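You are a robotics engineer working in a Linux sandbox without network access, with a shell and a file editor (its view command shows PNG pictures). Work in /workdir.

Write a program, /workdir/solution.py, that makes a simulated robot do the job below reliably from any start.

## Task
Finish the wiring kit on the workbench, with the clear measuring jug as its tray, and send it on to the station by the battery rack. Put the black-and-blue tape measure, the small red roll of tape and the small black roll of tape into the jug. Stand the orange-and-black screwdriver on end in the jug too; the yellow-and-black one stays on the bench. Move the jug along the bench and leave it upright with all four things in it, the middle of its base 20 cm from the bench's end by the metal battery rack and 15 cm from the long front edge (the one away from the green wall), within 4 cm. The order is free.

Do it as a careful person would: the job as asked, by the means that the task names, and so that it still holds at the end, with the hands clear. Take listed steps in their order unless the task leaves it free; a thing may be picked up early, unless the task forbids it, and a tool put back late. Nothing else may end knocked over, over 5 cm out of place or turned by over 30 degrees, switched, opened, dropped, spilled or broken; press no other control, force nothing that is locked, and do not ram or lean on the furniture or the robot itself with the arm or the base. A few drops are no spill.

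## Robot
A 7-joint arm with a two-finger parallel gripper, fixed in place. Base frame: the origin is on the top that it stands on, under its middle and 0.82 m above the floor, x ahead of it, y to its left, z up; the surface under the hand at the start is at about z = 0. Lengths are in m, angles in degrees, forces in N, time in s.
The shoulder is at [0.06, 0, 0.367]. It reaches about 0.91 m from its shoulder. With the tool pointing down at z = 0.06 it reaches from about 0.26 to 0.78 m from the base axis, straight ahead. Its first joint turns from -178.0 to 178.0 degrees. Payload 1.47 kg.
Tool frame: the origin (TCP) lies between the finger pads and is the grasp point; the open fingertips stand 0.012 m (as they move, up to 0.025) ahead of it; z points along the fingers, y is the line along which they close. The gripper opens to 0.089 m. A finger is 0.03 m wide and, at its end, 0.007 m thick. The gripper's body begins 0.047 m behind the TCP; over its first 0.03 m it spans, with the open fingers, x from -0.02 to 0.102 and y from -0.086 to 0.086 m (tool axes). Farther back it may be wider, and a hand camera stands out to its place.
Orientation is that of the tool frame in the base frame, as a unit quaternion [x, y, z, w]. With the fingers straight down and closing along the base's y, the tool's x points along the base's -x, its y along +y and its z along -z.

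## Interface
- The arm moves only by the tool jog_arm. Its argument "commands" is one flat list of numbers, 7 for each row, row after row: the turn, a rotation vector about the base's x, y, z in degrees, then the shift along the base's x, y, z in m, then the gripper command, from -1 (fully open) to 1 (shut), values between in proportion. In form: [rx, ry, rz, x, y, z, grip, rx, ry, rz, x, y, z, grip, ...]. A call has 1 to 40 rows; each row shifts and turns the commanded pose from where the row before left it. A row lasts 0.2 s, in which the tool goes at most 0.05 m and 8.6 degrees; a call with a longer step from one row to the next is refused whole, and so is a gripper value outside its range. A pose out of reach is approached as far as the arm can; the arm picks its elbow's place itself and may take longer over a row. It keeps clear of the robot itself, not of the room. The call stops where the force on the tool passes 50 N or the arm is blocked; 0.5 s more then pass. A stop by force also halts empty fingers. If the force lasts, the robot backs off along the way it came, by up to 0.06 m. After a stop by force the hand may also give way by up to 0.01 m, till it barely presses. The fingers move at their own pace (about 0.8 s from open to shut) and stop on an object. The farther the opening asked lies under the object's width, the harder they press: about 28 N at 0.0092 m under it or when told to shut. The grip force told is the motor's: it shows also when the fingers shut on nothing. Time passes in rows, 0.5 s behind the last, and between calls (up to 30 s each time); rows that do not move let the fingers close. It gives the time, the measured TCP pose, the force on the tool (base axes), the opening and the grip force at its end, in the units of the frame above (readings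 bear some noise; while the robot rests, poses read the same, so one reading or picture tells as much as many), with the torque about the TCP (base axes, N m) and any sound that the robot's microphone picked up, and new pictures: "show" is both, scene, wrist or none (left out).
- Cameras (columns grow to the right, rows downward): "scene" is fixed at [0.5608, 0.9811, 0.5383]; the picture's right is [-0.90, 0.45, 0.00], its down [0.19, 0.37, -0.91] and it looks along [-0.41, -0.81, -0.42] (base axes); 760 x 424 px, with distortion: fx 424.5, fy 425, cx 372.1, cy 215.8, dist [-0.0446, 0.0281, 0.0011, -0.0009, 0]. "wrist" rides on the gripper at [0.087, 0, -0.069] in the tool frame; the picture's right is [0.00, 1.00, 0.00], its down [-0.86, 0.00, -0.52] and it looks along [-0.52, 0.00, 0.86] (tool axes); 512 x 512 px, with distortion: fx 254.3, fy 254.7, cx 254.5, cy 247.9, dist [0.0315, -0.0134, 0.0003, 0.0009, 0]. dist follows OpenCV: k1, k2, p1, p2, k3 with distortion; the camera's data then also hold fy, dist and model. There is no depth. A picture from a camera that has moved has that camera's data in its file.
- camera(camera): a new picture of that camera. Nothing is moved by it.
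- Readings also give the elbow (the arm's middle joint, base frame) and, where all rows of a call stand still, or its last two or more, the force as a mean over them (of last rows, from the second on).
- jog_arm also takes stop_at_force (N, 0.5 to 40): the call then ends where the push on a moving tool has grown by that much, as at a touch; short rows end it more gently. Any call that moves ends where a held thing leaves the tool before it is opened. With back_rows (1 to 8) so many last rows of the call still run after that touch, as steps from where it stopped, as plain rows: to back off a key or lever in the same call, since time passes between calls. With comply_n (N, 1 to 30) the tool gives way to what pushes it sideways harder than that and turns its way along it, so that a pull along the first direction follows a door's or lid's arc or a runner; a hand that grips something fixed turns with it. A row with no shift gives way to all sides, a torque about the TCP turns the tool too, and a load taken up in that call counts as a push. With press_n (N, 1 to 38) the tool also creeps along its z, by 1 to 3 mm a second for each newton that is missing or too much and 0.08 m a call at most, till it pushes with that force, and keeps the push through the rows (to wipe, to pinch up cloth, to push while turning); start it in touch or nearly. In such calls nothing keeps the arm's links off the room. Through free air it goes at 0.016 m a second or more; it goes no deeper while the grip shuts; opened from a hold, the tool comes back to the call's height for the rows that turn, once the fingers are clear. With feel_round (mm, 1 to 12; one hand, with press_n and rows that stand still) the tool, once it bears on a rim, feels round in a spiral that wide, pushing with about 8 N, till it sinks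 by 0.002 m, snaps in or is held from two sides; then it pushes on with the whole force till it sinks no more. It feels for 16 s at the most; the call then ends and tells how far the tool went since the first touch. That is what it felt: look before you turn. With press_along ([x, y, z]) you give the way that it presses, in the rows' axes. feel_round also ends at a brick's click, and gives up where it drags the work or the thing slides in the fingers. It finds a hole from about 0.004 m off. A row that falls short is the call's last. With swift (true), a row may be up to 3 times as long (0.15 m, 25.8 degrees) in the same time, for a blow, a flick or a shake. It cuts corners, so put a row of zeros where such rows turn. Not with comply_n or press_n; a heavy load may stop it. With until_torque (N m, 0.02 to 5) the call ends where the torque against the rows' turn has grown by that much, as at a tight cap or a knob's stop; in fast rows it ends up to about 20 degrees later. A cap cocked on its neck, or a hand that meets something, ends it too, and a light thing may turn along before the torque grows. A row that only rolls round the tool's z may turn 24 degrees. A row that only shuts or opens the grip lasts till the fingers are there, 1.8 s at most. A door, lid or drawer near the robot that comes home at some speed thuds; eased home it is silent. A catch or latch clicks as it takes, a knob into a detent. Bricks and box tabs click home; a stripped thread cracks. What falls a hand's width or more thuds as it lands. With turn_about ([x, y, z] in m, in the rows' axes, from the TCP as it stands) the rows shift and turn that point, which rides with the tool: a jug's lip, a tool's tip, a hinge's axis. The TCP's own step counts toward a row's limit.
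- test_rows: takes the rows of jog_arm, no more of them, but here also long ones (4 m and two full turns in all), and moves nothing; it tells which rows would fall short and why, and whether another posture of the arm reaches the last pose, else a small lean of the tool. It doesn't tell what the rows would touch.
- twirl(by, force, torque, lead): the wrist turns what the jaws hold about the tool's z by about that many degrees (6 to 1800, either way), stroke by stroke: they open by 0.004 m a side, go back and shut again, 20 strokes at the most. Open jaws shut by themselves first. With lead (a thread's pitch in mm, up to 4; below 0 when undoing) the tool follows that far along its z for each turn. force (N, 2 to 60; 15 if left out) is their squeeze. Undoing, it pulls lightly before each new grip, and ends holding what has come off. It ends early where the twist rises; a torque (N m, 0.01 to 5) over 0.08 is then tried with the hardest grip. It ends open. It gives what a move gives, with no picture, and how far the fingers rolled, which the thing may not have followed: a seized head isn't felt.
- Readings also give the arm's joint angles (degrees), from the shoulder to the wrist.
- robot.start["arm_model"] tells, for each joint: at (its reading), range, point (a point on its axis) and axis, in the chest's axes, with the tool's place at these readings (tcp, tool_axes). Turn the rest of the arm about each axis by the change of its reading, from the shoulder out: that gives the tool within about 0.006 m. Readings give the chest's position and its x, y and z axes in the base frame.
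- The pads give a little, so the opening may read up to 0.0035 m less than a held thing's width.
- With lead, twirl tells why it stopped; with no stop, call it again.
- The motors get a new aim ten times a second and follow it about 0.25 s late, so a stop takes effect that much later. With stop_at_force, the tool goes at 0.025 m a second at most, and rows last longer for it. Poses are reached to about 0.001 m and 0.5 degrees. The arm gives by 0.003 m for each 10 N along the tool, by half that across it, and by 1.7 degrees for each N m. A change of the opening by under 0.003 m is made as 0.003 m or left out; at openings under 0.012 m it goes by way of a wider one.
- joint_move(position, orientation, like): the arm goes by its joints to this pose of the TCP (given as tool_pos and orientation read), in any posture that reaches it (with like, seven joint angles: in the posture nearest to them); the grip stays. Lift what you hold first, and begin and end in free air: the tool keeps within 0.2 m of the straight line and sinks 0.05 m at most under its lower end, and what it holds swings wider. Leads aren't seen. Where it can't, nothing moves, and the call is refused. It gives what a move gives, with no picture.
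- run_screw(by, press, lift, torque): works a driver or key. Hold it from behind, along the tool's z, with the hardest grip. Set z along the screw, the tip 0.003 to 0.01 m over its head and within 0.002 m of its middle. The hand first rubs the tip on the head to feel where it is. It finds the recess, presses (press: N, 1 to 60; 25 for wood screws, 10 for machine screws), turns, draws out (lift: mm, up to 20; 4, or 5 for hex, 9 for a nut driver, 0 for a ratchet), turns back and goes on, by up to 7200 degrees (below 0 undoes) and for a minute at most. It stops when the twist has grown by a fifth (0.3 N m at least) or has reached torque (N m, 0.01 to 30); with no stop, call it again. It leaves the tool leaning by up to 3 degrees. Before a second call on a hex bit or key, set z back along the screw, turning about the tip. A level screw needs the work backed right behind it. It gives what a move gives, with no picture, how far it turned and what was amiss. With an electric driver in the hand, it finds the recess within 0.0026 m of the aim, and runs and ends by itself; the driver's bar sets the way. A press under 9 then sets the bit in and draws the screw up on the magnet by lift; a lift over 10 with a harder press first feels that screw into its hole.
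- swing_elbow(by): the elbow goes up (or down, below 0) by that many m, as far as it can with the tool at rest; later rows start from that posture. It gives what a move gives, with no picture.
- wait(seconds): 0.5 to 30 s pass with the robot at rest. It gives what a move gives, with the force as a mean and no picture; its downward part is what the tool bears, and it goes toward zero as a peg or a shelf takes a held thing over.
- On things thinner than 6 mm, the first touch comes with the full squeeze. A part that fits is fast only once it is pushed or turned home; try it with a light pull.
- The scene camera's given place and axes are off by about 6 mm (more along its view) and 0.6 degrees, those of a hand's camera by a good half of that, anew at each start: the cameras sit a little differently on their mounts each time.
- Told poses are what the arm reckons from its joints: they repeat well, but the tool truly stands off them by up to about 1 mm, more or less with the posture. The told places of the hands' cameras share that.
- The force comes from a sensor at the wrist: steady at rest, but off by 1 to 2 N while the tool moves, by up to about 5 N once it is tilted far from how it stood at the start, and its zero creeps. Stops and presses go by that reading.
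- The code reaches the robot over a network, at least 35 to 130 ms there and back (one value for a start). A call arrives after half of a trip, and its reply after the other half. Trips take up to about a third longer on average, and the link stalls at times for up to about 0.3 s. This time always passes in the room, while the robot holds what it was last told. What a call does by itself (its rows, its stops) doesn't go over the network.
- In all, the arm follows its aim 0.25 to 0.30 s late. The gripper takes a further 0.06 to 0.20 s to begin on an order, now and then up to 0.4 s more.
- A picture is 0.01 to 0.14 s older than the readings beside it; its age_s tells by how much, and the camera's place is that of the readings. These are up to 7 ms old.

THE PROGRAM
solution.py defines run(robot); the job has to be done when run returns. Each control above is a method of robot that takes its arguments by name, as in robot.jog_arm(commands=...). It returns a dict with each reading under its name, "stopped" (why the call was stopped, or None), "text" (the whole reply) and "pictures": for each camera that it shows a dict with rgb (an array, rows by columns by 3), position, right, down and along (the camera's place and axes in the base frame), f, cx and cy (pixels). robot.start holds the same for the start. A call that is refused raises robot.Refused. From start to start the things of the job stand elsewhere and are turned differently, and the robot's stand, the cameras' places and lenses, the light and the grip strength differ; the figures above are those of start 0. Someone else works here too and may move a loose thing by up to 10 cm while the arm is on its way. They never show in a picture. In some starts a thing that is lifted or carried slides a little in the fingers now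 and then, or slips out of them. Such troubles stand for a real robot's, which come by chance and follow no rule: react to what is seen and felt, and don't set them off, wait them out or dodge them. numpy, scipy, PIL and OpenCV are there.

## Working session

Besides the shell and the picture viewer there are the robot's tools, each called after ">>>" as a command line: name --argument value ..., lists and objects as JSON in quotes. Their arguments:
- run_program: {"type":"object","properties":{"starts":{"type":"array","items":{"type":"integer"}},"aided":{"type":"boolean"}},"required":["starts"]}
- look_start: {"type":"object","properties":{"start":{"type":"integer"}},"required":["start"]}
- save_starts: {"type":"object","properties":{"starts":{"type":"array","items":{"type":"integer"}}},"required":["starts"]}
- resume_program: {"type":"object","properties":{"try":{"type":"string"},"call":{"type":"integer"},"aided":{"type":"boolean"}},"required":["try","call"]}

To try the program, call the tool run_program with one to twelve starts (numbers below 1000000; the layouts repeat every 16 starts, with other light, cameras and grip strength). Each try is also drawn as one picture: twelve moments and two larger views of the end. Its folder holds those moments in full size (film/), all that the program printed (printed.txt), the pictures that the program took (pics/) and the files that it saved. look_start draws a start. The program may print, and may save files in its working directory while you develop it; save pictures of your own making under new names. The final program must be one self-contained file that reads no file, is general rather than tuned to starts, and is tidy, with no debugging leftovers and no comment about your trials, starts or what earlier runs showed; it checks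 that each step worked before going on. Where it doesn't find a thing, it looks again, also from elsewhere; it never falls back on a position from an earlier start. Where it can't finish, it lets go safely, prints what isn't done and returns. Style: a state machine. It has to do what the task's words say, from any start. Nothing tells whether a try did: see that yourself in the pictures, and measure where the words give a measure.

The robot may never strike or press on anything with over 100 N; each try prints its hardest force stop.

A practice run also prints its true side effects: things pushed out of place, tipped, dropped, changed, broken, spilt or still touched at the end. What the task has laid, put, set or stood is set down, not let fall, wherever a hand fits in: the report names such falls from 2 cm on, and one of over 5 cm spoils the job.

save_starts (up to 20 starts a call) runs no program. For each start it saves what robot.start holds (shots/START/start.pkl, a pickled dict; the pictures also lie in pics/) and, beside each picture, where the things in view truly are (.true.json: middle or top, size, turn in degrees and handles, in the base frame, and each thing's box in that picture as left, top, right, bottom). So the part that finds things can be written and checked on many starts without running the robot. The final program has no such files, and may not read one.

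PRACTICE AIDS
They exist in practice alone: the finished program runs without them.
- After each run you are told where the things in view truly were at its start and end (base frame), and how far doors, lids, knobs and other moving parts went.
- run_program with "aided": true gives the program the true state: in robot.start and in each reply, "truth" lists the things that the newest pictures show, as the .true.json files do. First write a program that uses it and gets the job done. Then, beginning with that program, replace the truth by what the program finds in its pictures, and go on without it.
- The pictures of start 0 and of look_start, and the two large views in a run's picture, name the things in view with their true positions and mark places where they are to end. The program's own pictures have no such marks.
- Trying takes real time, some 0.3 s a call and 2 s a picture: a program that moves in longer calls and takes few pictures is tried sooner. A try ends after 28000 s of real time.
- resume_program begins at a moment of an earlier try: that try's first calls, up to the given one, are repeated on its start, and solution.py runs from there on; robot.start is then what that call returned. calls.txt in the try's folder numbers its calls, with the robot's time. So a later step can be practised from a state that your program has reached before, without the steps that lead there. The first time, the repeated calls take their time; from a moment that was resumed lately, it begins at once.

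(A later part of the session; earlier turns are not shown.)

>>> run_program --starts '[774,1008,1025,1042,1059,1076,1093,1110,1127]'

```text
start 774: the program ran to its end; ended at 247 s after 151 calls; force stops 0; side effects: none; picture: runs/028_start774/film.png
truly, at the start (base frame, m): tape measure middle [0.309, 0.399, 0.033], turned -65.0 degrees; measuring jug middle [0.24, 0.102, 0.073], turned 18.0 degrees; insulating tape middle [0.286, 0.259, 0.01], turned 165.0 degrees; insulating tape middle [0.176, 0.619, 0.01], turned 78.0 degrees; cross screwdriver middle [0.201, -0.136, 0.015], turned -98.0 degrees; red post cover middle [-0.254, 0.299, 0.188], turned 0.0 degrees; wing nut of the right black link clamp middle [-0.002, 0.341, 0.008], turned to -0.0 degrees (shut 0.0, open 180.0)
truly, at the end (base frame, m): tape measure middle [0.226, 0.618, 0.075], turned -95.0 degrees; measuring jug middle [0.232, 0.632, 0.073], turned 64.0 degrees; insulating tape middle [0.224, 0.623, 0.032], turned -149.0 degrees; insulating tape middle [0.226, 0.62, 0.013], turned 125.0 degrees; cross screwdriver middle [0.241, 0.584, 0.101], turned 39.0 degrees; black inverter clamp middle [0.06, 0.429, 0.007], turned 90.0 degrees; wing nut of the black inverter clamp middle [0.077, 0.399, 0.008], turned to 0.0 degrees (shut 0.0, open 180.0); wing nut of the right red link clamp middle [0.068, 0.341, 0.008], turned to -0.0 degrees (shut 0.0, open 180.0); spanner middle [0.044, 0.735, 0.004], turned 155.0 degrees; right red link clamp middle [0.085, 0.311, 0.007], turned -90.0 degrees
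truly, parts that move: wing nut of the right black link clamp turns from 0 (shut) to 180 (open) degrees: -0 at the start, -0 to -0 on the way, -0 at the end; wing nut of the right red link clamp turns from 0 (shut) to 180 (open) degrees: -0 at the start, -0 to -0 on the way, -0 at the end; wing nut of the black inverter clamp turns from 0 (shut) to 180 (open) degrees: 0 at the start, 0 to 0 on the way, 0 at the end; wing nut of the left red link clamp turns from 0 (shut) to 180 (open) degrees: 0 at the start, 0 to 0 on the way, 0 at the end; multimeter dial turns from -50 (shut) to 50 (open) degrees: 0 at the start, 0 to 0 on the way, 0 at the end; wing nut of the left black link clamp turns from 0 (shut) to 180 (open) degrees: 0 at the start, 0 to 0 on the way, 0 at the end; right bench drawer slides from 0 (shut) to 360 (open) mm: 0 at the start, 0 to 0 on the way, 0 at the end; middle bench drawer slides from 0 (shut) to 360 (open) mm: 0 at the start, 0 to 0 on the way, 0 at the end
Setback: the black roll isn't between the fingers
Done: the jug stands at its place with all four things in it.

start 1008: the program ran to its end; ended at 222 s after 140 calls; force stops 0; side effects: none; picture: runs/028_start1008/film.png
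truly, at the start (base frame, m): tape measure middle [0.232, 0.523, 0.033], turned 99.0 degrees; measuring jug middle [0.28, 0.095, 0.073], turned 67.0 degrees; insulating tape middle [0.383, 0.363, 0.01], turned -119.0 degrees; insulating tape middle [0.371, 0.484, 0.01], turned 168.0 degrees; cross screwdriver middle [0.3, -0.299, 0.015], turned -89.0 degrees; workbench top [0.0, -0.13, 0.0], turned 90.0 degrees; flat screwdriver middle [0.35, -0.139, 0.015], turned 90.0 degrees
truly, at the end (base frame, m): tape measure middle [0.26, 0.624, 0.075], turned 74.0 degrees; measuring jug middle [0.283, 0.629, 0.073], turned 52.0 degrees; insulating tape middle [0.266, 0.633, 0.032], turned -139.0 degrees; insulating tape middle [0.263, 0.63, 0.013], turned 146.0 degrees; cross screwdriver middle [0.268, 0.582, 0.097], turned -1.0 degrees; workbench top [0.0, -0.13, 0.0], turned 90.0 degrees; black inverter clamp middle [0.11, 0.429, 0.007], turned 90.0 degrees; wing nut of the black inverter clamp middle [0.127, 0.4, 0.008], turned to 0.0 degrees (shut 0.0, open 180.0); wing nut of the right red link clamp middle [0.118, 0.341, 0.008], turned to -0.0 degrees (shut 0.0, open 180.0); spanner middle [0.094, 0.735, 0.004], turned 155.0 degrees; right red link clamp middle [0.135, 0.311, 0.007], turned -90.0 degrees
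truly, parts that move: wing nut of the black inverter clamp turns from 0 (shut) to 180 (open) degrees: 0 at the start, 0 to 0 on the way, 0 at the end; wing nut of the right red link clamp turns from 0 (shut) to 180 (open) degrees: -0 at the start, -0 to -0 on the way, -0 at the end; wing nut of the right black link clamp turns from 0 (shut) to 180 (open) degrees: -0 at the start, -0 to -0 on the way, -0 at the end; multimeter dial turns from -50 (shut) to 50 (open) degrees: 0 at the start, 0 to 0 on the way, 0 at the end; wing nut of the left red link clamp turns from 0 (shut) to 180 (open) degrees: 0 at the start, 0 to 0 on the way, 0 at the end; wing nut of the left black link clamp turns from 0 (shut) to 180 (open) degrees: 0 at the start, 0 to 0 on the way, 0 at the end; right bench drawer slides from 0 (shut) to 360 (open) mm: 0 at the start, 0 to 0 on the way, 0 at the end; middle bench drawer slides from 0 (shut) to 360 (open) mm: 0 at the start, 0 to 0 on the way, 0 at the end
Done: the jug stands at its place with all four things in it.

start 1025: the program ran to its end; ended at 200 s after 122 calls; force stops 0; side effects: none; picture: runs/028_start1025/film.png
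truly, at the start (base frame, m): tape measure middle [0.183, 0.501, 0.033], turned -169.0 degrees; measuring jug middle [0.269, 0.07, 0.073], turned -16.0 degrees; insulating tape middle [0.263, 0.321, 0.01], turned 4.0 degrees; insulating tape middle [0.27, 0.591, 0.01], turned -146.0 degrees; cross screwdriver middle [0.245, -0.314, 0.015], turned 1.0 degrees; workbench top [0.0, -0.13, 0.0], turned 90.0 degrees
truly, at the end (base frame, m): tape measure middle [0.267, 0.606, 0.075], turned -94.0 degrees; measuring jug middle [0.277, 0.626, 0.073], turned 52.0 degrees; insulating tape middle [0.267, 0.609, 0.032], turned 30.0 degrees; insulating tape middle [0.266, 0.615, 0.013], turned -79.0 degrees; cross screwdriver middle [0.238, 0.602, 0.095], turned 83.0 degrees; workbench top [0.0, -0.13, 0.0], turned 90.0 degrees; black inverter clamp middle [0.11, 0.429, 0.007], turned 90.0 degrees; wing nut of the black inverter clamp middle [0.127, 0.4, 0.008], turned to 0.0 degrees (shut 0.0, open 180.0); spanner middle [0.094, 0.735, 0.004], turned 155.0 degrees; wing nut of the right red link clamp middle [0.118, 0.341, 0.008], turned to -0.0 degrees (shut 0.0, open 180.0); right red link clamp middle [0.135, 0.311, 0.007], turned -90.0 degrees
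truly, parts that move: wing nut of the black inverter clamp turns from 0 (shut) to 180 (open) degrees: 0 at the start, 0 to 0 on the way, 0 at the end; wing nut of the right red link clamp turns from 0 (shut) to 180 (open) degrees: -0 at the start, -0 to -0 on the way, -0 at the end; wing nut of the right black link clamp turns from 0 (shut) to 180 (open) degrees: -0 at the start, -0 to -0 on the way, -0 at the end; multimeter dial turns from -50 (shut) to 50 (open) degrees: 0 at the start, 0 to 0 on the way, 0 at the end; wing nut of the left red link clamp turns from 0 (shut) to 180 (open) degrees: 0 at the start, 0 to 0 on the way, 0 at the end; wing nut of the left black link clamp turns from 0 (shut) to 180 (open) degrees: 0 at the start, 0 to 0 on the way, 0 at the end; right bench drawer slides from 0 (shut) to 360 (open) mm: 0 at the start, 0 to 0 on the way, 0 at the end; middle bench drawer slides from 0 (shut) to 360 (open) mm: 0 at the start, 0 to 0 on the way, 0 at the end
Done: the jug stands at its place with all four things in it.

start 1042: the program ran to its end; ended at 213 s after 138 calls; force stops 0; side effects: none; picture: runs/028_start1042/film.png
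truly, at the start (base frame, m): tape measure middle [0.275, 0.245, 0.033], turned -76.0 degrees; measuring jug middle [0.317, 0.074, 0.073], turned 92.0 degrees; insulating tape middle [0.37, 0.399, 0.01], turned 139.0 degrees; insulating tape middle [0.277, 0.511, 0.01], turned 91.0 degrees; cross screwdriver middle [0.206, -0.2, 0.015], turned 90.0 degrees
truly, at the end (base frame, m): tape measure middle [0.277, 0.618, 0.075], turned -109.0 degrees; measuring jug middle [0.283, 0.629, 0.073], turned 62.0 degrees; insulating tape middle [0.276, 0.615, 0.032], turned 106.0 degrees; insulating tape middle [0.278, 0.617, 0.013], turned 62.0 degrees; cross screwdriver middle [0.296, 0.586, 0.099], turned 43.0 degrees; black inverter clamp middle [0.11, 0.429, 0.007], turned 90.0 degrees; wing nut of the black inverter clamp middle [0.127, 0.4, 0.008], turned to 0.0 degrees (shut 0.0, open 180.0); wing nut of the right red link clamp middle [0.118, 0.341, 0.008], turned to -0.0 degrees (shut 0.0, open 180.0); spanner middle [0.094, 0.735, 0.004], turned 155.0 degrees; right red link clamp middle [0.135, 0.311, 0.007], turned -90.0 degrees
truly, parts that move: wing nut of the black inverter clamp turns from 0 (shut) to 180 (open) degrees: 0 at the start, 0 to 0 on the way, 0 at the end; wing nut of the right red link clamp turns from 0 (shut) to 180 (open) degrees: -0 at the start, -0 to -0 on the way, -0 at the end; wing nut of the right black link clamp turns from 0 (shut) to 180 (open) degrees: -0 at the start, -0 to -0 on the way, -0 at the end; multimeter dial turns from -50 (shut) to 50 (open) degrees: 0 at the start, 0 to 0 on the way, 0 at the end; wing nut of the left red link clamp turns from 0 (shut) to 180 (open) degrees: 0 at the start, 0 to 0 on the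 way, 0 at the end; wing nut of the left black link clamp turns from 0 (shut) to 180 (open) degrees: 0 at the start, 0 to 0 on the way, 0 at the end; right bench drawer slides from 0 (shut) to 360 (open) mm: 0 at the start, 0 to 0 on the way, 0 at the end; middle bench drawer slides from 0 (shut) to 360 (open) mm: 0 at the start, 0 to 0 on the way, 0 at the end
Setback: the tape measure isn't between the fingers
Done: the jug stands at its place with all four things in it.

start 1059: the program ran to its end; ended at 189 s after 115 calls; force stops 0; side effects: none; picture: runs/028_start1059/film.png
truly, at the start (base frame, m): tape measure middle [0.337, 0.754, 0.033], turned -84.0 degrees; measuring jug middle [0.352, 0.059, 0.073], turned -179.0 degrees; insulating tape middle [0.356, 0.248, 0.01], turned -10.0 degrees; insulating tape middle [0.377, 0.59, 0.01], turned 143.0 degrees; cross screwdriver middle [0.224, -0.309, 0.015], turned 94.0 degrees; workbench top [0.0, -0.13, 0.0], turned 90.0 degrees
truly, at the end (base frame, m): tape measure middle [0.27, 0.606, 0.075], turned -111.0 degrees; measuring jug middle [0.259, 0.622, 0.073], turned 150.0 degrees; insulating tape middle [0.277, 0.613, 0.032], turned -44.0 degrees; insulating tape middle [0.275, 0.61, 0.013], turned 108.0 degrees; cross screwdriver middle [0.239, 0.607, 0.1], turned 87.0 degrees; workbench top [0.0, -0.13, 0.0], turned 90.0 degrees; black inverter clamp middle [0.11, 0.429, 0.007], turned 90.0 degrees; wing nut of the black inverter clamp middle [0.127, 0.4, 0.008], turned to 0.0 degrees (shut 0.0, open 180.0); wing nut of the right red link clamp middle [0.118, 0.341, 0.008], turned to -0.0 degrees (shut 0.0, open 180.0); spanner middle [0.094, 0.735, 0.004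], turned 155.0 degrees; right red link clamp middle [0.135, 0.311, 0.007], turned -90.0 degrees
truly, parts that move: wing nut of the black inverter clamp turns from 0 (shut) to 180 (open) degrees: 0 at the start, 0 to 0 on the way, 0 at the end; wing nut of the right red link clamp turns from 0 (shut) to 180 (open) degrees: -0 at the start, -0 to -0 on the way, -0 at the end; wing nut of the right black link clamp turns from 0 (shut) to 180 (open) degrees: -0 at the start, -0 to -0 on the way, -0 at the end; multimeter dial turns from -50 (shut) to 50 (open) degrees: 0 at the start, 0 to 0 on the way, 0 at the end; wing nut of the left red link clamp turns from 0 (shut) to 180 (open) degrees: 0 at the start, 0 to 0 on the way, 0 at the end; wing nut of the left black link clamp turns from 0 (shut) to 180 (open) degrees: 0 at the start, 0 to 0 on the way, 0 at the end; right bench drawer slides from 0 (shut) to 360 (open) mm: 0 at the start, 0 to 0 on the way, 0 at the end; middle bench drawer slides from 0 (shut) to 360 (open) mm: 0 at the start, 0 to 0 on the way, 0 at the end
Done: the jug stands at its place with all four things in it.

start 1076: the program ran to its end; ended at 200 s after 134 calls; force stops 0; side effects: none; picture: runs/028_start1076/film.png
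truly, at the start (base frame, m): tape measure middle [0.244, 0.36, 0.033], turned 23.0 degrees; measuring jug middle [0.255, 0.108, 0.073], turned 85.0 degrees; insulating tape middle [0.388, 0.143, 0.01], turned 43.0 degrees; insulating tape middle [0.295, 0.483, 0.01], turned 107.0 degrees; cross screwdriver middle [0.267, -0.396, 0.015], turned -10.0 degrees; workbench top [0.0, -0.13, 0.0], turned 90.0 degrees
truly, at the end (base frame, m): tape measure middle [0.269, 0.622, 0.075], turned -101.0 degrees; measuring jug middle [0.277, 0.608, 0.073], turned -37.0 degrees; insulating tape middle [0.272, 0.614, 0.032], turned -72.0 degrees; insulating tape middle [0.267, 0.619, 0.013], turned -42.0 degrees; cross screwdriver middle [0.235, 0.595, 0.102], turned 111.0 degrees; workbench top [0.0, -0.13, 0.0], turned 90.0 degrees; black inverter clamp middle [0.11, 0.429, 0.007], turned 90.0 degrees; wing nut of the black inverter clamp middle [0.127, 0.4, 0.008], turned to 0.0 degrees (shut 0.0, open 180.0); spanner middle [0.094, 0.735, 0.004], turned 155.0 degrees; wing nut of the right red link clamp middle [0.118, 0.341, 0.008], turned to -0.0 degrees (shut 0.0, open 180.0); right red link clamp middle [0.135, 0.311, 0.007], turned -90.0 degrees
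truly, parts that move: wing nut of the black inverter clamp turns from 0 (shut) to 180 (open) degrees: 0 at the start, 0 to 0 on the way, 0 at the end; wing nut of the right red link clamp turns from 0 (shut) to 180 (open) degrees: -0 at the start, -0 to -0 on the way, -0 at the end; wing nut of the right black link clamp turns from 0 (shut) to 180 (open) degrees: -0 at the start, -0 to -0 on the way, -0 at the end; multimeter dial turns from -50 (shut) to 50 (open) degrees: 0 at the start, 0 to 0 on the way, 0 at the end; wing nut of the left red link clamp turns from 0 (shut) to 180 (open) degrees: 0 at the start, 0 to 0 on the way, 0 at the end; wing nut of the left black link clamp turns from 0 (shut) to 180 (open) degrees: 0 at the start, 0 to 0 on the way, 0 at the end; right bench drawer slides from 0 (shut) to 360 (open) mm: 0 at the start, 0 to 0 on the way, 0 at the end; middle bench drawer slides from 0 (shut) to 360 (open) mm: 0 at the start, 0 to 0 on the way, 0 at the end
Done: the jug stands at its place with all four things in it.

start 1093: the program ran to its end; ended at 217 s after 134 calls; force stops 0; side effects: none; picture: runs/028_start1093/film.png
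truly, at the start (base frame, m): tape measure middle [0.327, 0.336, 0.033], turned 139.0 degrees; measuring jug middle [0.354, 0.036, 0.073], turned -90.0 degrees; insulating tape middle [0.401, 0.216, 0.01], turned -87.0 degrees; insulating tape middle [0.255, 0.542, 0.01], turned -14.0 degrees; cross screwdriver middle [0.325, -0.377, 0.015], turned 178.0 degrees; workbench top [0.0, -0.13, 0.0], turned 90.0 degrees
truly, at the end (base frame, m): tape measure middle [0.276, 0.608, 0.075], turned 58.0 degrees; measuring jug middle [0.263, 0.611, 0.073], turned -152.0 degrees; insulating tape middle [0.28, 0.617, 0.032], turned -148.0 degrees; insulating tape middle [0.277, 0.615, 0.013], turned -80.0 degrees; cross screwdriver middle [0.242, 0.606, 0.101], turned 95.0 degrees; workbench top [0.0, -0.13, 0.0], turned 90.0 degrees; black inverter clamp middle [0.11, 0.429, 0.007], turned 90.0 degrees; wing nut of the black inverter clamp middle [0.127, 0.4, 0.008], turned to 0.0 degrees (shut 0.0, open 180.0); wing nut of the right red link clamp middle [0.118, 0.341, 0.008], turned to -0.0 degrees (shut 0.0, open 180.0); spanner middle [0.094, 0.735, 0.004], turned 155.0 degrees; right red link clamp middle [0.135, 0.311, 0.007], turned -90.0 degrees
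truly, parts that move: wing nut of the black inverter clamp turns from 0 (shut) to 180 (open) degrees: 0 at the start, 0 to 0 on the way, 0 at the end; wing nut of the right red link clamp turns from 0 (shut) to 180 (open) degrees: -0 at the start, -0 to -0 on the way, -0 at the end; wing nut of the right black link clamp turns from 0 (shut) to 180 (open) degrees: -0 at the start, -0 to -0 on the way, -0 at the end; multimeter dial turns from -50 (shut) to 50 (open) degrees: 0 at the start, 0 to 0 on the way, 0 at the end; wing nut of the left red link clamp turns from 0 (shut) to 180 (open) degrees: 0 at the start, 0 to 0 on the way, 0 at the end; wing nut of the left black link clamp turns from 0 (shut) to 180 (open) degrees: 0 at the start, 0 to 0 on the way, 0 at the end; right bench drawer slides from 0 (shut) to 360 (open) mm: 0 at the start, 0 to 0 on the way, 0 at the end; middle bench drawer slides from 0 (shut) to 360 (open) mm: 0 at the start, 0 to 0 on the way, 0 at the end
Setback: the fingers met something on the way to the black roll
Done: the jug stands at its place with all four things in it.

start 1110: the program ran to its end; ended at 259 s after 174 calls; force stops 0; side effects: none; picture: runs/028_start1110/film.png
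truly, at the start (base frame, m): tape measure middle [0.31, 0.399, 0.033], turned -65.0 degrees; measuring jug middle [0.24, 0.101, 0.073], turned 18.0 degrees; insulating tape middle [0.286, 0.259, 0.01], turned 165.0 degrees; insulating tape middle [0.176, 0.619, 0.01], turned 78.0 degrees; cross screwdriver middle [0.201, -0.136, 0.015], turned -98.0 degrees; wing nut of the black inverter clamp middle [0.077, 0.399, 0.008], turned to 0.0 degrees (shut 0.0, open 180.0); wing nut of the right red link clamp middle [0.068, 0.341, 0.008], turned to -0.0 degrees (shut 0.0, open 180.0); right red link clamp middle [0.085, 0.311, 0.007], turned -90.0 degrees; black inverter clamp middle [0.06, 0.429, 0.007], turned 90.0 degrees; right black link clamp middle [0.015, 0.311, 0.007], turned -90.0 degrees; wing nut of the right black link clamp middle [-0.002, 0.341, 0.008], turned to -0.0 degrees (shut 0.0, open 180.0)
truly, at the end (base frame, m): tape measure middle [0.226, 0.606, 0.075], turned -110.0 degrees; measuring jug middle [0.236, 0.624, 0.073], turned 48.0 degrees; insulating tape middle [0.229, 0.615, 0.032], turned -143.0 degrees; insulating tape middle [0.227, 0.605, 0.013], turned 60.0 degrees; cross screwdriver middle [0.192, 0.601, 0.097], turned 89.0 degrees; black inverter clamp middle [0.06, 0.429, 0.007], turned 90.0 degrees; wing nut of the black inverter clamp middle [0.077, 0.399, 0.008], turned to 0.0 degrees (shut 0.0, open 180.0); wing nut of the right red link clamp middle [0.068, 0.341, 0.008], turned to -0.0 degrees (shut 0.0, open 180.0); right red link clamp middle [0.085, 0.311, 0.007], turned -90.0 degrees; spanner middle [0.044, 0.735, 0.004], turned 155.0 degrees
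truly, parts that move: wing nut of the black inverter clamp turns from 0 (shut) to 180 (open) degrees: 0 at the start, 0 to 0 on the way, 0 at the end; wing nut of the right red link clamp turns from 0 (shut) to 180 (open) degrees: -0 at the start, -0 to -0 on the way, -0 at the end; wing nut of the right black link clamp turns from 0 (shut) to 180 (open) degrees: -0 at the start, -0 to -0 on the way, -0 at the end; wing nut of the left red link clamp turns from 0 (shut) to 180 (open) degrees: 0 at the start, 0 to 0 on the way, 0 at the end; multimeter dial turns from -50 (shut) to 50 (open) degrees: 0 at the start, 0 to 0 on the way, 0 at the end; wing nut of the left black link clamp turns from 0 (shut) to 180 (open) degrees: 0 at the start, 0 to 0 on the way, 0 at the end; right bench drawer slides from 0 (shut) to 360 (open) mm: 0 at the start, 0 to 0 on the way, 0 at the end; middle bench drawer slides from 0 (shut) to 360 (open) mm: 0 at the start, 0 to 0 on the way, 0 at the end
Setback: the fingers missed the screwdriver
Done: the jug stands at its place with all four things in it.

start 1127: the program ran to its end; ended at 197 s after 129 calls; force stops 0; side effects: none; picture: runs/028_start1127/film.png
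truly, at the start (base frame, m): tape measure middle [0.23, 0.382, 0.033], turned -97.0 degrees; measuring jug middle [0.35, 0.058, 0.073], turned -170.0 degrees; insulating tape middle [0.307, 0.293, 0.01], turned 173.0 degrees; insulating tape middle [0.392, 0.542, 0.01], turned -23.0 degrees; cross screwdriver middle [0.249, -0.196, 0.015], turned 133.0 degrees; workbench top [0.0, -0.18, 0.0], turned 90.0 degrees; wing nut of the black inverter clamp middle [0.127, 0.35, 0.008], turned to 0.0 degrees (shut 0.0, open 180.0); black inverter clamp middle [0.11, 0.379, 0.007], turned 90.0 degrees; wing nut of the right red link clamp middle [0.118, 0.291, 0.008], turned to -0.0 degrees (shut 0.0, open 180.0); right red link clamp middle [0.135, 0.261, 0.007], turned -90.0 degrees; right black link clamp middle [0.065, 0.261, 0.007], turned -90.0 degrees; wing nut of the right black link clamp middle [0.048, 0.291, 0.008], turned to -0.0 degrees (shut 0.0, open 180.0)
truly, at the end (base frame, m): tape measure middle [0.272, 0.555, 0.075], turned -97.0 degrees; measuring jug middle [0.26, 0.562, 0.073], turned -169.0 degrees; insulating tape middle [0.273, 0.557, 0.032], turned -178.0 degrees; insulating tape middle [0.271, 0.561, 0.013], turned -12.0 degrees; cross screwdriver middle [0.241, 0.553, 0.1], turned 95.0 degrees; workbench top [0.0, -0.18, 0.0], turned 90.0 degrees; black inverter clamp middle [0.11, 0.379, 0.007], turned 90.0 degrees; wing nut of the black inverter clamp middle [0.127, 0.35, 0.008], turned to 0.0 degrees (shut 0.0, open 180.0); wing nut of the right red link clamp middle [0.118, 0.291, 0.008], turned to -0.0 degrees (shut 0.0, open 180.0); spanner middle [0.094, 0.685, 0.004], turned 155.0 degrees; right red link clamp middle [0.135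, 0.261, 0.007], turned -90.0 degrees
truly, parts that move: wing nut of the black inverter clamp turns from 0 (shut) to 180 (open) degrees: 0 at the start, 0 to 0 on the way, 0 at the end; wing nut of the right red link clamp turns from 0 (shut) to 180 (open) degrees: -0 at the start, -0 to -0 on the way, -0 at the end; wing nut of the right black link clamp turns from 0 (shut) to 180 (open) degrees: -0 at the start, -0 to -0 on the way, -0 at the end; wing nut of the left red link clamp turns from 0 (shut) to 180 (open) degrees: 0 at the start, 0 to 0 on the way, 0 at the end; multimeter dial turns from -50 (shut) to 50 (open) degrees: 0 at the start, 0 to 0 on the way, 0 at the end; wing nut of the left black link clamp turns from 0 (shut) to 180 (open) degrees: 0 at the start, 0 to 0 on the way, 0 at the end; right bench drawer slides from 0 (shut) to 360 (open) mm: 0 at the start, 0 to 0 on the way, 0 at the end; middle bench drawer slides from 0 (shut) to 360 (open) mm: 0 at the start, 0 to 0 on the way, 0 at the end
Done: the jug stands at its place with all four things in it.
```

>>> run_program --starts '[1144,1161,1178,1195,1212,1229,1246,1263]'

```text
start 1144: the program ran to its end; ended at 272 s after 185 calls; force stops 0; side effects: none; picture: runs/029_start1144/film.png
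truly, at the start (base frame, m): tape measure middle [0.226, 0.552, 0.033], turned 0.0 degrees; measuring jug middle [0.35, 0.068, 0.073], turned 91.0 degrees; insulating tape middle [0.202, 0.387, 0.01], turned -125.0 degrees; insulating tape middle [0.294, 0.237, 0.01], turned 114.0 degrees; cross screwdriver middle [0.292, -0.299, 0.015], turned -177.0 degrees; workbench top [0.0, -0.18, 0.0], turned 90.0 degrees
truly, at the end (base frame, m): tape measure middle [0.26, 0.568, 0.075], turned 89.0 degrees; measuring jug middle [0.262, 0.57, 0.073], turned 167.0 degrees; insulating tape middle [0.259, 0.565, 0.032], turned -43.0 degrees; insulating tape middle [0.261, 0.563, 0.013], turned -163.0 degrees; cross screwdriver middle [0.289, 0.551, 0.093], turned 70.0 degrees; workbench top [0.0, -0.18, 0.0], turned 90.0 degrees; black inverter clamp middle [0.11, 0.379, 0.007], turned 90.0 degrees; wing nut of the black inverter clamp middle [0.127, 0.35, 0.008], turned to 0.0 degrees (shut 0.0, open 180.0); wing nut of the right red link clamp middle [0.118, 0.291, 0.008], turned to -0.0 degrees (shut 0.0, open 180.0); spanner middle [0.094, 0.685, 0.004], turned 155.0 degrees; right red link clamp middle [0.135, 0.261, 0.007], turned -90.0 degrees
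truly, parts that move: wing nut of the black inverter clamp turns from 0 (shut) to 180 (open) degrees: 0 at the start, 0 to 0 on the way, 0 at the end; wing nut of the right red link clamp turns from 0 (shut) to 180 (open) degrees: -0 at the start, -0 to -0 on the way, -0 at the end; wing nut of the right black link clamp turns from 0 (shut) to 180 (open) degrees: -0 at the start, -0 to -0 on the way, -0 at the end; wing nut of the left red link clamp turns from 0 (shut) to 180 (open) degrees: 0 at the start, 0 to 0 on the way, 0 at the end; multimeter dial turns from -50 (shut) to 50 (open) degrees: 0 at the start, 0 to 0 on the way, 0 at the end; wing nut of the left black link clamp turns from 0 (shut) to 180 (open) degrees: 0 at the start, 0 to 0 on the way, 0 at the end; right bench drawer slides from 0 (shut) to 360 (open) mm: 0 at the start, 0 to 0 on the way, 0 at the end; middle bench drawer slides from 0 (shut) to 360 (open) mm: 0 at the start, 0 to 0 on the way, 0 at the end
Setback: the arm was stopped: stopped in row 12: the held thing left the tool; the commanded pose is now the measured one
Setback: the arm was stopped: stopped in row 11: the held thing left the tool; the commanded pose is now the measured one
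Setback: the fingers met something on the way to the screwdriver
Done: the jug stands at its place with all four things in it.

start 1161: the program ran to its end; ended at 242 s after 163 calls; force stops 0; side effects: none; picture: runs/029_start1161/film.png
truly, at the start (base frame, m): tape measure middle [0.354, 0.354, 0.033], turned 69.0 degrees; measuring jug middle [0.257, 0.087, 0.073], turned -122.0 degrees; insulating tape middle [0.25, 0.267, 0.01], turned 130.0 degrees; insulating tape middle [0.347, 0.483, 0.01], turned -10.0 degrees; cross screwdriver middle [0.328, -0.393, 0.015], turned 9.0 degrees; workbench top [0.0, -0.13, 0.0], turned 90.0 degrees
truly, at the end (base frame, m): tape measure middle [0.285, 0.608, 0.075], turned 44.0 degrees; measuring jug middle [0.265, 0.61, 0.073], turned -154.0 degrees; insulating tape middle [0.29, 0.61, 0.032], turned 88.0 degrees; insulating tape middle [0.288, 0.612, 0.013], turned -53.0 degrees; cross screwdriver middle [0.25, 0.605, 0.1], turned 82.0 degrees; workbench top [0.0, -0.13, 0.0], turned 90.0 degrees; black inverter clamp middle [0.11, 0.429, 0.007], turned 90.0 degrees; wing nut of the black inverter clamp middle [0.127, 0.4, 0.008], turned to 0.0 degrees (shut 0.0, open 180.0); wing nut of the right red link clamp middle [0.118, 0.341, 0.008], turned to -0.0 degrees (shut 0.0, open 180.0); spanner middle [0.094, 0.735, 0.004], turned 155.0 degrees; right red link clamp middle [0.135, 0.311, 0.007], turned -90.0 degrees
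truly, parts that move: wing nut of the black inverter clamp turns from 0 (shut) to 180 (open) degrees: 0 at the start, 0 to 0 on the way, 0 at the end; wing nut of the right red link clamp turns from 0 (shut) to 180 (open) degrees: -0 at the start, -0 to -0 on the way, -0 at the end; wing nut of the right black link clamp turns from 0 (shut) to 180 (open) degrees: -0 at the start, -0 to -0 on the way, -0 at the end; multimeter dial turns from -50 (shut) to 50 (open) degrees: 0 at the start, 0 to 0 on the way, 0 at the end; wing nut of the left red link clamp turns from 0 (shut) to 180 (open) degrees: 0 at the start, 0 to 0 on the way, 0 at the end; wing nut of the left black link clamp turns from 0 (shut) to 180 (open) degrees: 0 at the start, 0 to 0 on the way, 0 at the end; right bench drawer slides from 0 (shut) to 360 (open) mm: 0 at the start, 0 to 0 on the way, 0 at the end; middle bench drawer slides from 0 (shut) to 360 (open) mm: 0 at the start, 0 to 0 on the way, 0 at the end
Setback: the arm was stopped: stopped in row 7: the held thing left the tool; the commanded pose is now the measured one
Setback: the arm was stopped: stopped in row 5: the held thing left the tool; the commanded pose is now the measured one
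Setback: the arm was stopped: stopped in row 4: the held thing left the tool; the commanded pose is now the measured one
Done: the jug stands at its place with all four things in it.

start 1178: the program ran to its end; ended at 202 s after 131 calls; force stops 0; side effects: none; picture: runs/029_start1178/film.png
truly, at the start (base frame, m): tape measure middle [0.342, 0.614, 0.033], turned -126.0 degrees; measuring jug middle [0.258, 0.118, 0.073], turned 28.0 degrees; insulating tape middle [0.393, 0.45, 0.01], turned -11.0 degrees; insulating tape middle [0.175, 0.6, 0.01], turned -147.0 degrees; cross screwdriver middle [0.242, -0.219, 0.015], turned 55.0 degrees; right red link clamp middle [0.135, 0.311, 0.007], turned -90.0 degrees
truly, at the end (base frame, m): tape measure middle [0.264, 0.619, 0.075], turned -102.0 degrees; measuring jug middle [0.286, 0.632, 0.073], turned 62.0 degrees; insulating tape middle [0.27, 0.631, 0.032], turned 25.0 degrees; insulating tape middle [0.266, 0.63, 0.013], turned -115.0 degrees; cross screwdriver middle [0.293, 0.591, 0.099], turned 64.0 degrees; black inverter clamp middle [0.11, 0.429, 0.007], turned 90.0 degrees; wing nut of the black inverter clamp middle [0.127, 0.4, 0.008], turned to 0.0 degrees (shut 0.0, open 180.0); spanner middle [0.094, 0.735, 0.004], turned 155.0 degrees; wing nut of the right red link clamp middle [0.118, 0.341, 0.008], turned to -0.0 degrees (shut 0.0, open 180.0); right red link clamp middle [0.135, 0.311, 0.007], turned -90.0 degrees
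truly, parts that move: wing nut of the black inverter clamp turns from 0 (shut) to 180 (open) degrees: 0 at the start, 0 to 0 on the way, 0 at the end; wing nut of the right red link clamp turns from 0 (shut) to 180 (open) degrees: -0 at the start, -0 to -0 on the way, -0 at the end; wing nut of the right black link clamp turns from 0 (shut) to 180 (open) degrees: -0 at the start, -0 to -0 on the way, -0 at the end; multimeter dial turns from -50 (shut) to 50 (open) degrees: 0 at the start, 0 to 0 on the way, 0 at the end; wing nut of the left red link clamp turns from 0 (shut) to 180 (open) degrees: 0 at the start, 0 to 0 on the way, 0 at the end; wing nut of the left black link clamp turns from 0 (shut) to 180 (open) degrees: 0 at the start, 0 to 0 on the way, 0 at the end; right bench drawer slides from 0 (shut) to 360 (open) mm: 0 at the start, 0 to 0 on the way, 0 at the end; middle bench drawer slides from 0 (shut) to 360 (open) mm: 0 at the start, 0 to 0 on the way, 0 at the end
Setback: the fingers met something on the way to the screwdriver
Done: the jug stands at its place with all four things in it.

start 1195: the program ran to its end; ended at 280 s after 188 calls; force stops 0; side effects: none; picture: runs/029_start1195/film.png
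truly, at the start (base frame, m): tape measure middle [0.35, 0.473, 0.033], turned 161.0 degrees; measuring jug middle [0.27, 0.046, 0.073], turned 76.0 degrees; insulating tape middle [0.223, 0.275, 0.01], turned 85.0 degrees; insulating tape middle [0.319, 0.324, 0.01], turned -80.0 degrees; cross screwdriver middle [0.327, -0.381, 0.015], turned 21.0 degrees; workbench top [0.0, -0.13, 0.0], turned 90.0 degrees; black inverter clamp middle [0.11, 0.429, 0.007], turned 90.0 degrees; wing nut of the black inverter clamp middle [0.127, 0.4, 0.008], turned to 0.0 degrees (shut 0.0, open 180.0); wing nut of the right red link clamp middle [0.118, 0.341, 0.008], turned to -0.0 degrees (shut 0.0, open 180.0); wing nut of the right black link clamp middle [0.048, 0.341, 0.008], turned to -0.0 degrees (shut 0.0, open 180.0); red post cover middle [-0.204, 0.299, 0.188], turned 0.0 degrees; right red link clamp middle [0.135, 0.311, 0.007], turned -90.0 degrees; right black link clamp middle [0.065, 0.311, 0.007], turned -90.0 degrees
truly, at the end (base frame, m): tape measure middle [0.275, 0.622, 0.075], turned 76.0 degrees; measuring jug middle [0.29, 0.613, 0.073], turned -28.0 degrees; insulating tape middle [0.275, 0.617, 0.032], turned -22.0 degrees; insulating tape middle [0.274, 0.616, 0.013], turned 176.0 degrees; cross screwdriver middle [0.3, 0.6, 0.101], turned 55.0 degrees; workbench top [0.0, -0.13, 0.0], turned 90.0 degrees; black inverter clamp middle [0.11, 0.429, 0.007], turned 90.0 degrees; wing nut of the black inverter clamp middle [0.127, 0.4, 0.008], turned to 0.0 degrees (shut 0.0, open 180.0); spanner middle [0.094, 0.735, 0.004], turned 155.0 degrees; wing nut of the right red link clamp middle [0.118, 0.341, 0.008], turned to -0.0 degrees (shut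 0.0, open 180.0); right red link clamp middle [0.135, 0.311, 0.007], turned -90.0 degrees
truly, parts that move: wing nut of the black inverter clamp turns from 0 (shut) to 180 (open) degrees: 0 at the start, 0 to 0 on the way, 0 at the end; wing nut of the right red link clamp turns from 0 (shut) to 180 (open) degrees: -0 at the start, -0 to -0 on the way, -0 at the end; wing nut of the right black link clamp turns from 0 (shut) to 180 (open) degrees: -0 at the start, -0 to -0 on the way, -0 at the end; multimeter dial turns from -50 (shut) to 50 (open) degrees: 0 at the start, 0 to 0 on the way, 0 at the end; wing nut of the left red link clamp turns from 0 (shut) to 180 (open) degrees: 0 at the start, 0 to 0 on the way, 0 at the end; wing nut of the left black link clamp turns from 0 (shut) to 180 (open) degrees: 0 at the start, 0 to 0 on the way, 0 at the end; right bench drawer slides from 0 (shut) to 360 (open) mm: 0 at the start, 0 to 0 on the way, 0 at the end; middle bench drawer slides from 0 (shut) to 360 (open) mm: 0 at the start, 0 to 0 on the way, 0 at the end
Setback: the arm was stopped: stopped in row 4: the held thing left the tool; the commanded pose is now the measured one
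Setback: the arm was stopped: stopped in row 20: the held thing left the tool; the commanded pose is now the measured one
Setback: the screwdriver has shifted in the fingers
Done: the jug stands at its place with all four things in it.

start 1212: the program ran to its end; ended at 228 s after 151 calls; force stops 0; side effects: none; picture: runs/029_start1212/film.png
truly, at the start (base frame, m): tape measure middle [0.335, 0.686, 0.033], turned -123.0 degrees; measuring jug middle [0.266, 0.091, 0.073], turned -38.0 degrees; insulating tape middle [0.396, 0.384, 0.01], turned -108.0 degrees; insulating tape middle [0.253, 0.445, 0.01], turned 124.0 degrees; cross screwdriver middle [0.215, -0.183, 0.015], turned 74.0 degrees; workbench top [0.0, -0.13, 0.0], turned 90.0 degrees
truly, at the end (base frame, m): tape measure middle [0.268, 0.61, 0.075], turned -103.0 degrees; measuring jug middle [0.285, 0.619, 0.073], turned 6.0 degrees; insulating tape middle [0.267, 0.618, 0.032], turned -68.0 degrees; insulating tape middle [0.27, 0.621, 0.013], turned 168.0 degrees; cross screwdriver middle [0.291, 0.584, 0.102], turned 33.0 degrees; workbench top [0.0, -0.13, 0.0], turned 90.0 degrees; black inverter clamp middle [0.11, 0.429, 0.007], turned 90.0 degrees; wing nut of the black inverter clamp middle [0.127, 0.399, 0.008], turned to 0.0 degrees (shut 0.0, open 180.0); wing nut of the right red link clamp middle [0.118, 0.341, 0.008], turned to -0.0 degrees (shut 0.0, open 180.0); spanner middle [0.094, 0.735, 0.004], turned 155.0 degrees; right red link clamp middle [0.135, 0.311, 0.007], turned -90.0 degrees
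truly, parts that move: wing nut of the black inverter clamp turns from 0 (shut) to 180 (open) degrees: 0 at the start, 0 to 0 on the way, 0 at the end; wing nut of the right red link clamp turns from 0 (shut) to 180 (open) degrees: -0 at the start, -0 to -0 on the way, -0 at the end; wing nut of the right black link clamp turns from 0 (shut) to 180 (open) degrees: -0 at the start, -0 to -0 on the way, -0 at the end; multimeter dial turns from -50 (shut) to 50 (open) degrees: 0 at the start, 0 to 0 on the way, 0 at the end; wing nut of the left red link clamp turns from 0 (shut) to 180 (open) degrees: 0 at the start, 0 to 0 on the way, 0 at the end; wing nut of the left black link clamp turns from 0 (shut) to 180 (open) degrees: 0 at the start, 0 to 0 on the way, 0 at the end; right bench drawer slides from 0 (shut) to 360 (open) mm: 0 at the start, 0 to 0 on the way, 0 at the end; middle bench drawer slides from 0 (shut) to 360 (open) mm: 0 at the start, 0 to 0 on the way, 0 at the end
Setback: the arm was stopped: stopped in row 9: the held thing left the tool; the commanded pose is now the measured one
Setback: the arm was stopped: stopped in row 7: the held thing left the tool; the commanded pose is now the measured one
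Done: the jug stands at its place with all four things in it.

start 1229: the program ran to its end; ended at 183 s after 111 calls; force stops 0; side effects: none; picture: runs/029_start1229/film.png
truly, at the start (base frame, m): tape measure middle [0.395, 0.483, 0.033], turned 63.0 degrees; measuring jug middle [0.356, 0.116, 0.073], turned 88.0 degrees; insulating tape middle [0.243, 0.441, 0.01], turned -31.0 degrees; insulating tape middle [0.176, 0.592, 0.01], turned 149.0 degrees; cross screwdriver middle [0.376, -0.121, 0.015], turned -90.0 degrees
truly, at the end (base frame, m): tape measure middle [0.273, 0.623, 0.075], turned 76.0 degrees; measuring jug middle [0.27, 0.637, 0.073], turned 105.0 degrees; insulating tape middle [0.267, 0.628, 0.032], turned -12.0 degrees; insulating tape middle [0.271, 0.627, 0.013], turned 161.0 degrees; cross screwdriver middle [0.292, 0.593, 0.098], turned 62.0 degrees; black inverter clamp middle [0.11, 0.429, 0.007], turned 90.0 degrees; wing nut of the black inverter clamp middle [0.127, 0.4, 0.008], turned to 0.0 degrees (shut 0.0, open 180.0); spanner middle [0.094, 0.735, 0.004], turned 155.0 degrees; wing nut of the right red link clamp middle [0.118, 0.341, 0.008], turned to -0.0 degrees (shut 0.0, open 180.0); right red link clamp middle [0.135, 0.311, 0.007], turned -90.0 degrees
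truly, parts that move: wing nut of the black inverter clamp turns from 0 (shut) to 180 (open) degrees: 0 at the start, 0 to 0 on the way, 0 at the end; wing nut of the right red link clamp turns from 0 (shut) to 180 (open) degrees: -0 at the start, -0 to -0 on the way, -0 at the end; wing nut of the right black link clamp turns from 0 (shut) to 180 (open) degrees: -0 at the start, -0 to -0 on the way, -0 at the end; multimeter dial turns from -50 (shut) to 50 (open) degrees: 0 at the start, 0 to 0 on the way, 0 at the end; wing nut of the left red link clamp turns from 0 (shut) to 180 (open) degrees: 0 at the start, 0 to 0 on the way, 0 at the end; wing nut of the left black link clamp turns from 0 (shut) to 180 (open) degrees: 0 at the start, 0 to 0 on the way, 0 at the end; right bench drawer slides from 0 (shut) to 360 (open) mm: 0 at the start, 0 to 0 on the way, 0 at the end; middle bench drawer slides from 0 (shut) to 360 (open) mm: 0 at the start, 0 to 0 on the way, 0 at the end
Done: the jug stands at its place with all four things in it.

start 1246: the program ran to its end; ended at 190 s after 115 calls; force stops 0; side effects: none; picture: runs/029_start1246/film.png
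truly, at the start (base frame, m): tape measure middle [0.293, 0.452, 0.033], turned -49.0 degrees; measuring jug middle [0.33, 0.087, 0.073], turned -83.0 degrees; insulating tape middle [0.199, 0.165, 0.01], turned 163.0 degrees; insulating tape middle [0.273, 0.297, 0.01], turned -175.0 degrees; cross screwdriver middle [0.3, -0.434, 0.015], turned 79.0 degrees
truly, at the end (base frame, m): tape measure middle [0.279, 0.576, 0.075], turned 63.0 degrees; measuring jug middle [0.287, 0.578, 0.073], turned 40.0 degrees; insulating tape middle [0.275, 0.571, 0.032], turned -79.0 degrees; insulating tape middle [0.275, 0.572, 0.013], turned -56.0 degrees; cross screwdriver middle [0.241, 0.555, 0.095], turned 87.0 degrees; black inverter clamp middle [0.11, 0.379, 0.007], turned 90.0 degrees; wing nut of the black inverter clamp middle [0.127, 0.35, 0.008], turned to 0.0 degrees (shut 0.0, open 180.0); wing nut of the right red link clamp middle [0.118, 0.291, 0.008], turned to -0.0 degrees (shut 0.0, open 180.0); spanner middle [0.094, 0.685, 0.004], turned 155.0 degrees; right red link clamp middle [0.135, 0.261, 0.007], turned -90.0 degrees
truly, parts that move: wing nut of the black inverter clamp turns from 0 (shut) to 180 (open) degrees: 0 at the start, 0 to 0 on the way, 0 at the end; wing nut of the right red link clamp turns from 0 (shut) to 180 (open) degrees: -0 at the start, -0 to -0 on the way, -0 at the end; wing nut of the right black link clamp turns from 0 (shut) to 180 (open) degrees: -0 at the start, -0 to -0 on the way, -0 at the end; wing nut of the left red link clamp turns from 0 (shut) to 180 (open) degrees: 0 at the start, 0 to 0 on the way, 0 at the end; multimeter dial turns from -50 (shut) to 50 (open) degrees: 0 at the start, 0 to 0 on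 the way, 0 at the end; wing nut of the left black link clamp turns from 0 (shut) to 180 (open) degrees: 0 at the start, 0 to 0 on the way, 0 at the end; right bench drawer slides from 0 (shut) to 360 (open) mm: 0 at the start, 0 to 0 on the way, 0 at the end; middle bench drawer slides from 0 (shut) to 360 (open) mm: 0 at the start, 0 to 0 on the way, 0 at the end
Done: the jug stands at its place with all four things in it.

start 1263: the program ran to its end; ended at 323 s after 210 calls; force stops 0; side effects: none; picture: runs/029_start1263/film.png
truly, at the start (base frame, m): tape measure middle [0.284, 0.529, 0.033], turned -26.0 degrees; measuring jug middle [0.278, 0.082, 0.073], turned -120.0 degrees; insulating tape middle [0.223, 0.329, 0.01], turned 63.0 degrees; insulating tape middle [0.382, 0.458, 0.01], turned -31.0 degrees; cross screwdriver middle [0.235, -0.255, 0.015], turned 70.0 degrees
truly, at the end (base frame, m): tape measure middle [0.271, 0.615, 0.075], turned -114.0 degrees; measuring jug middle [0.264, 0.627, 0.073], turned 146.0 degrees; insulating tape middle [0.274, 0.614, 0.032], turned -25.0 degrees; insulating tape middle [0.274, 0.615, 0.013], turned -132.0 degrees; cross screwdriver middle [0.239, 0.616, 0.101], turned 84.0 degrees; black inverter clamp middle [0.11, 0.429, 0.007], turned 90.0 degrees; wing nut of the black inverter clamp middle [0.127, 0.4, 0.008], turned to 0.0 degrees (shut 0.0, open 180.0); spanner middle [0.094, 0.735, 0.004], turned 155.0 degrees; wing nut of the right red link clamp middle [0.118, 0.341, 0.008], turned to -0.0 degrees (shut 0.0, open 180.0); right red link clamp middle [0.135, 0.311, 0.007], turned -90.0 degrees
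truly, parts that move: wing nut of the black inverter clamp turns from 0 (shut) to 180 (open) degrees: 0 at the start, 0 to 0 on the way, 0 at the end; wing nut of the right red link clamp turns from 0 (shut) to 180 (open) degrees: -0 at the start, -0 to -0 on the way, -0 at the end; wing nut of the right black link clamp turns from 0 (shut) to 180 (open) degrees: -0 at the start, -0 to -0 on the way, -0 at the end; multimeter dial turns from -50 (shut) to 50 (open) degrees: 0 at the start, 0 to 0 on the way, 0 at the end; wing nut of the left red link clamp turns from 0 (shut) to 180 (open) degrees: 0 at the start, 0 to 0 on the way, 0 at the end; wing nut of the left black link clamp turns from 0 (shut) to 180 (open) degrees: 0 at the start, 0 to 0 on the way, 0 at the end; right bench drawer slides from 0 (shut) to 360 (open) mm: 0 at the start, 0 to 0 on the way, 0 at the end; middle bench drawer slides from 0 (shut) to 360 (open) mm: 0 at the start, 0 to 0 on the way, 0 at the end
Setback: the jug is nowhere to be seen
Setback: the screwdriver has shifted in the fingers
Done: the jug stands at its place with all four things in it.
```

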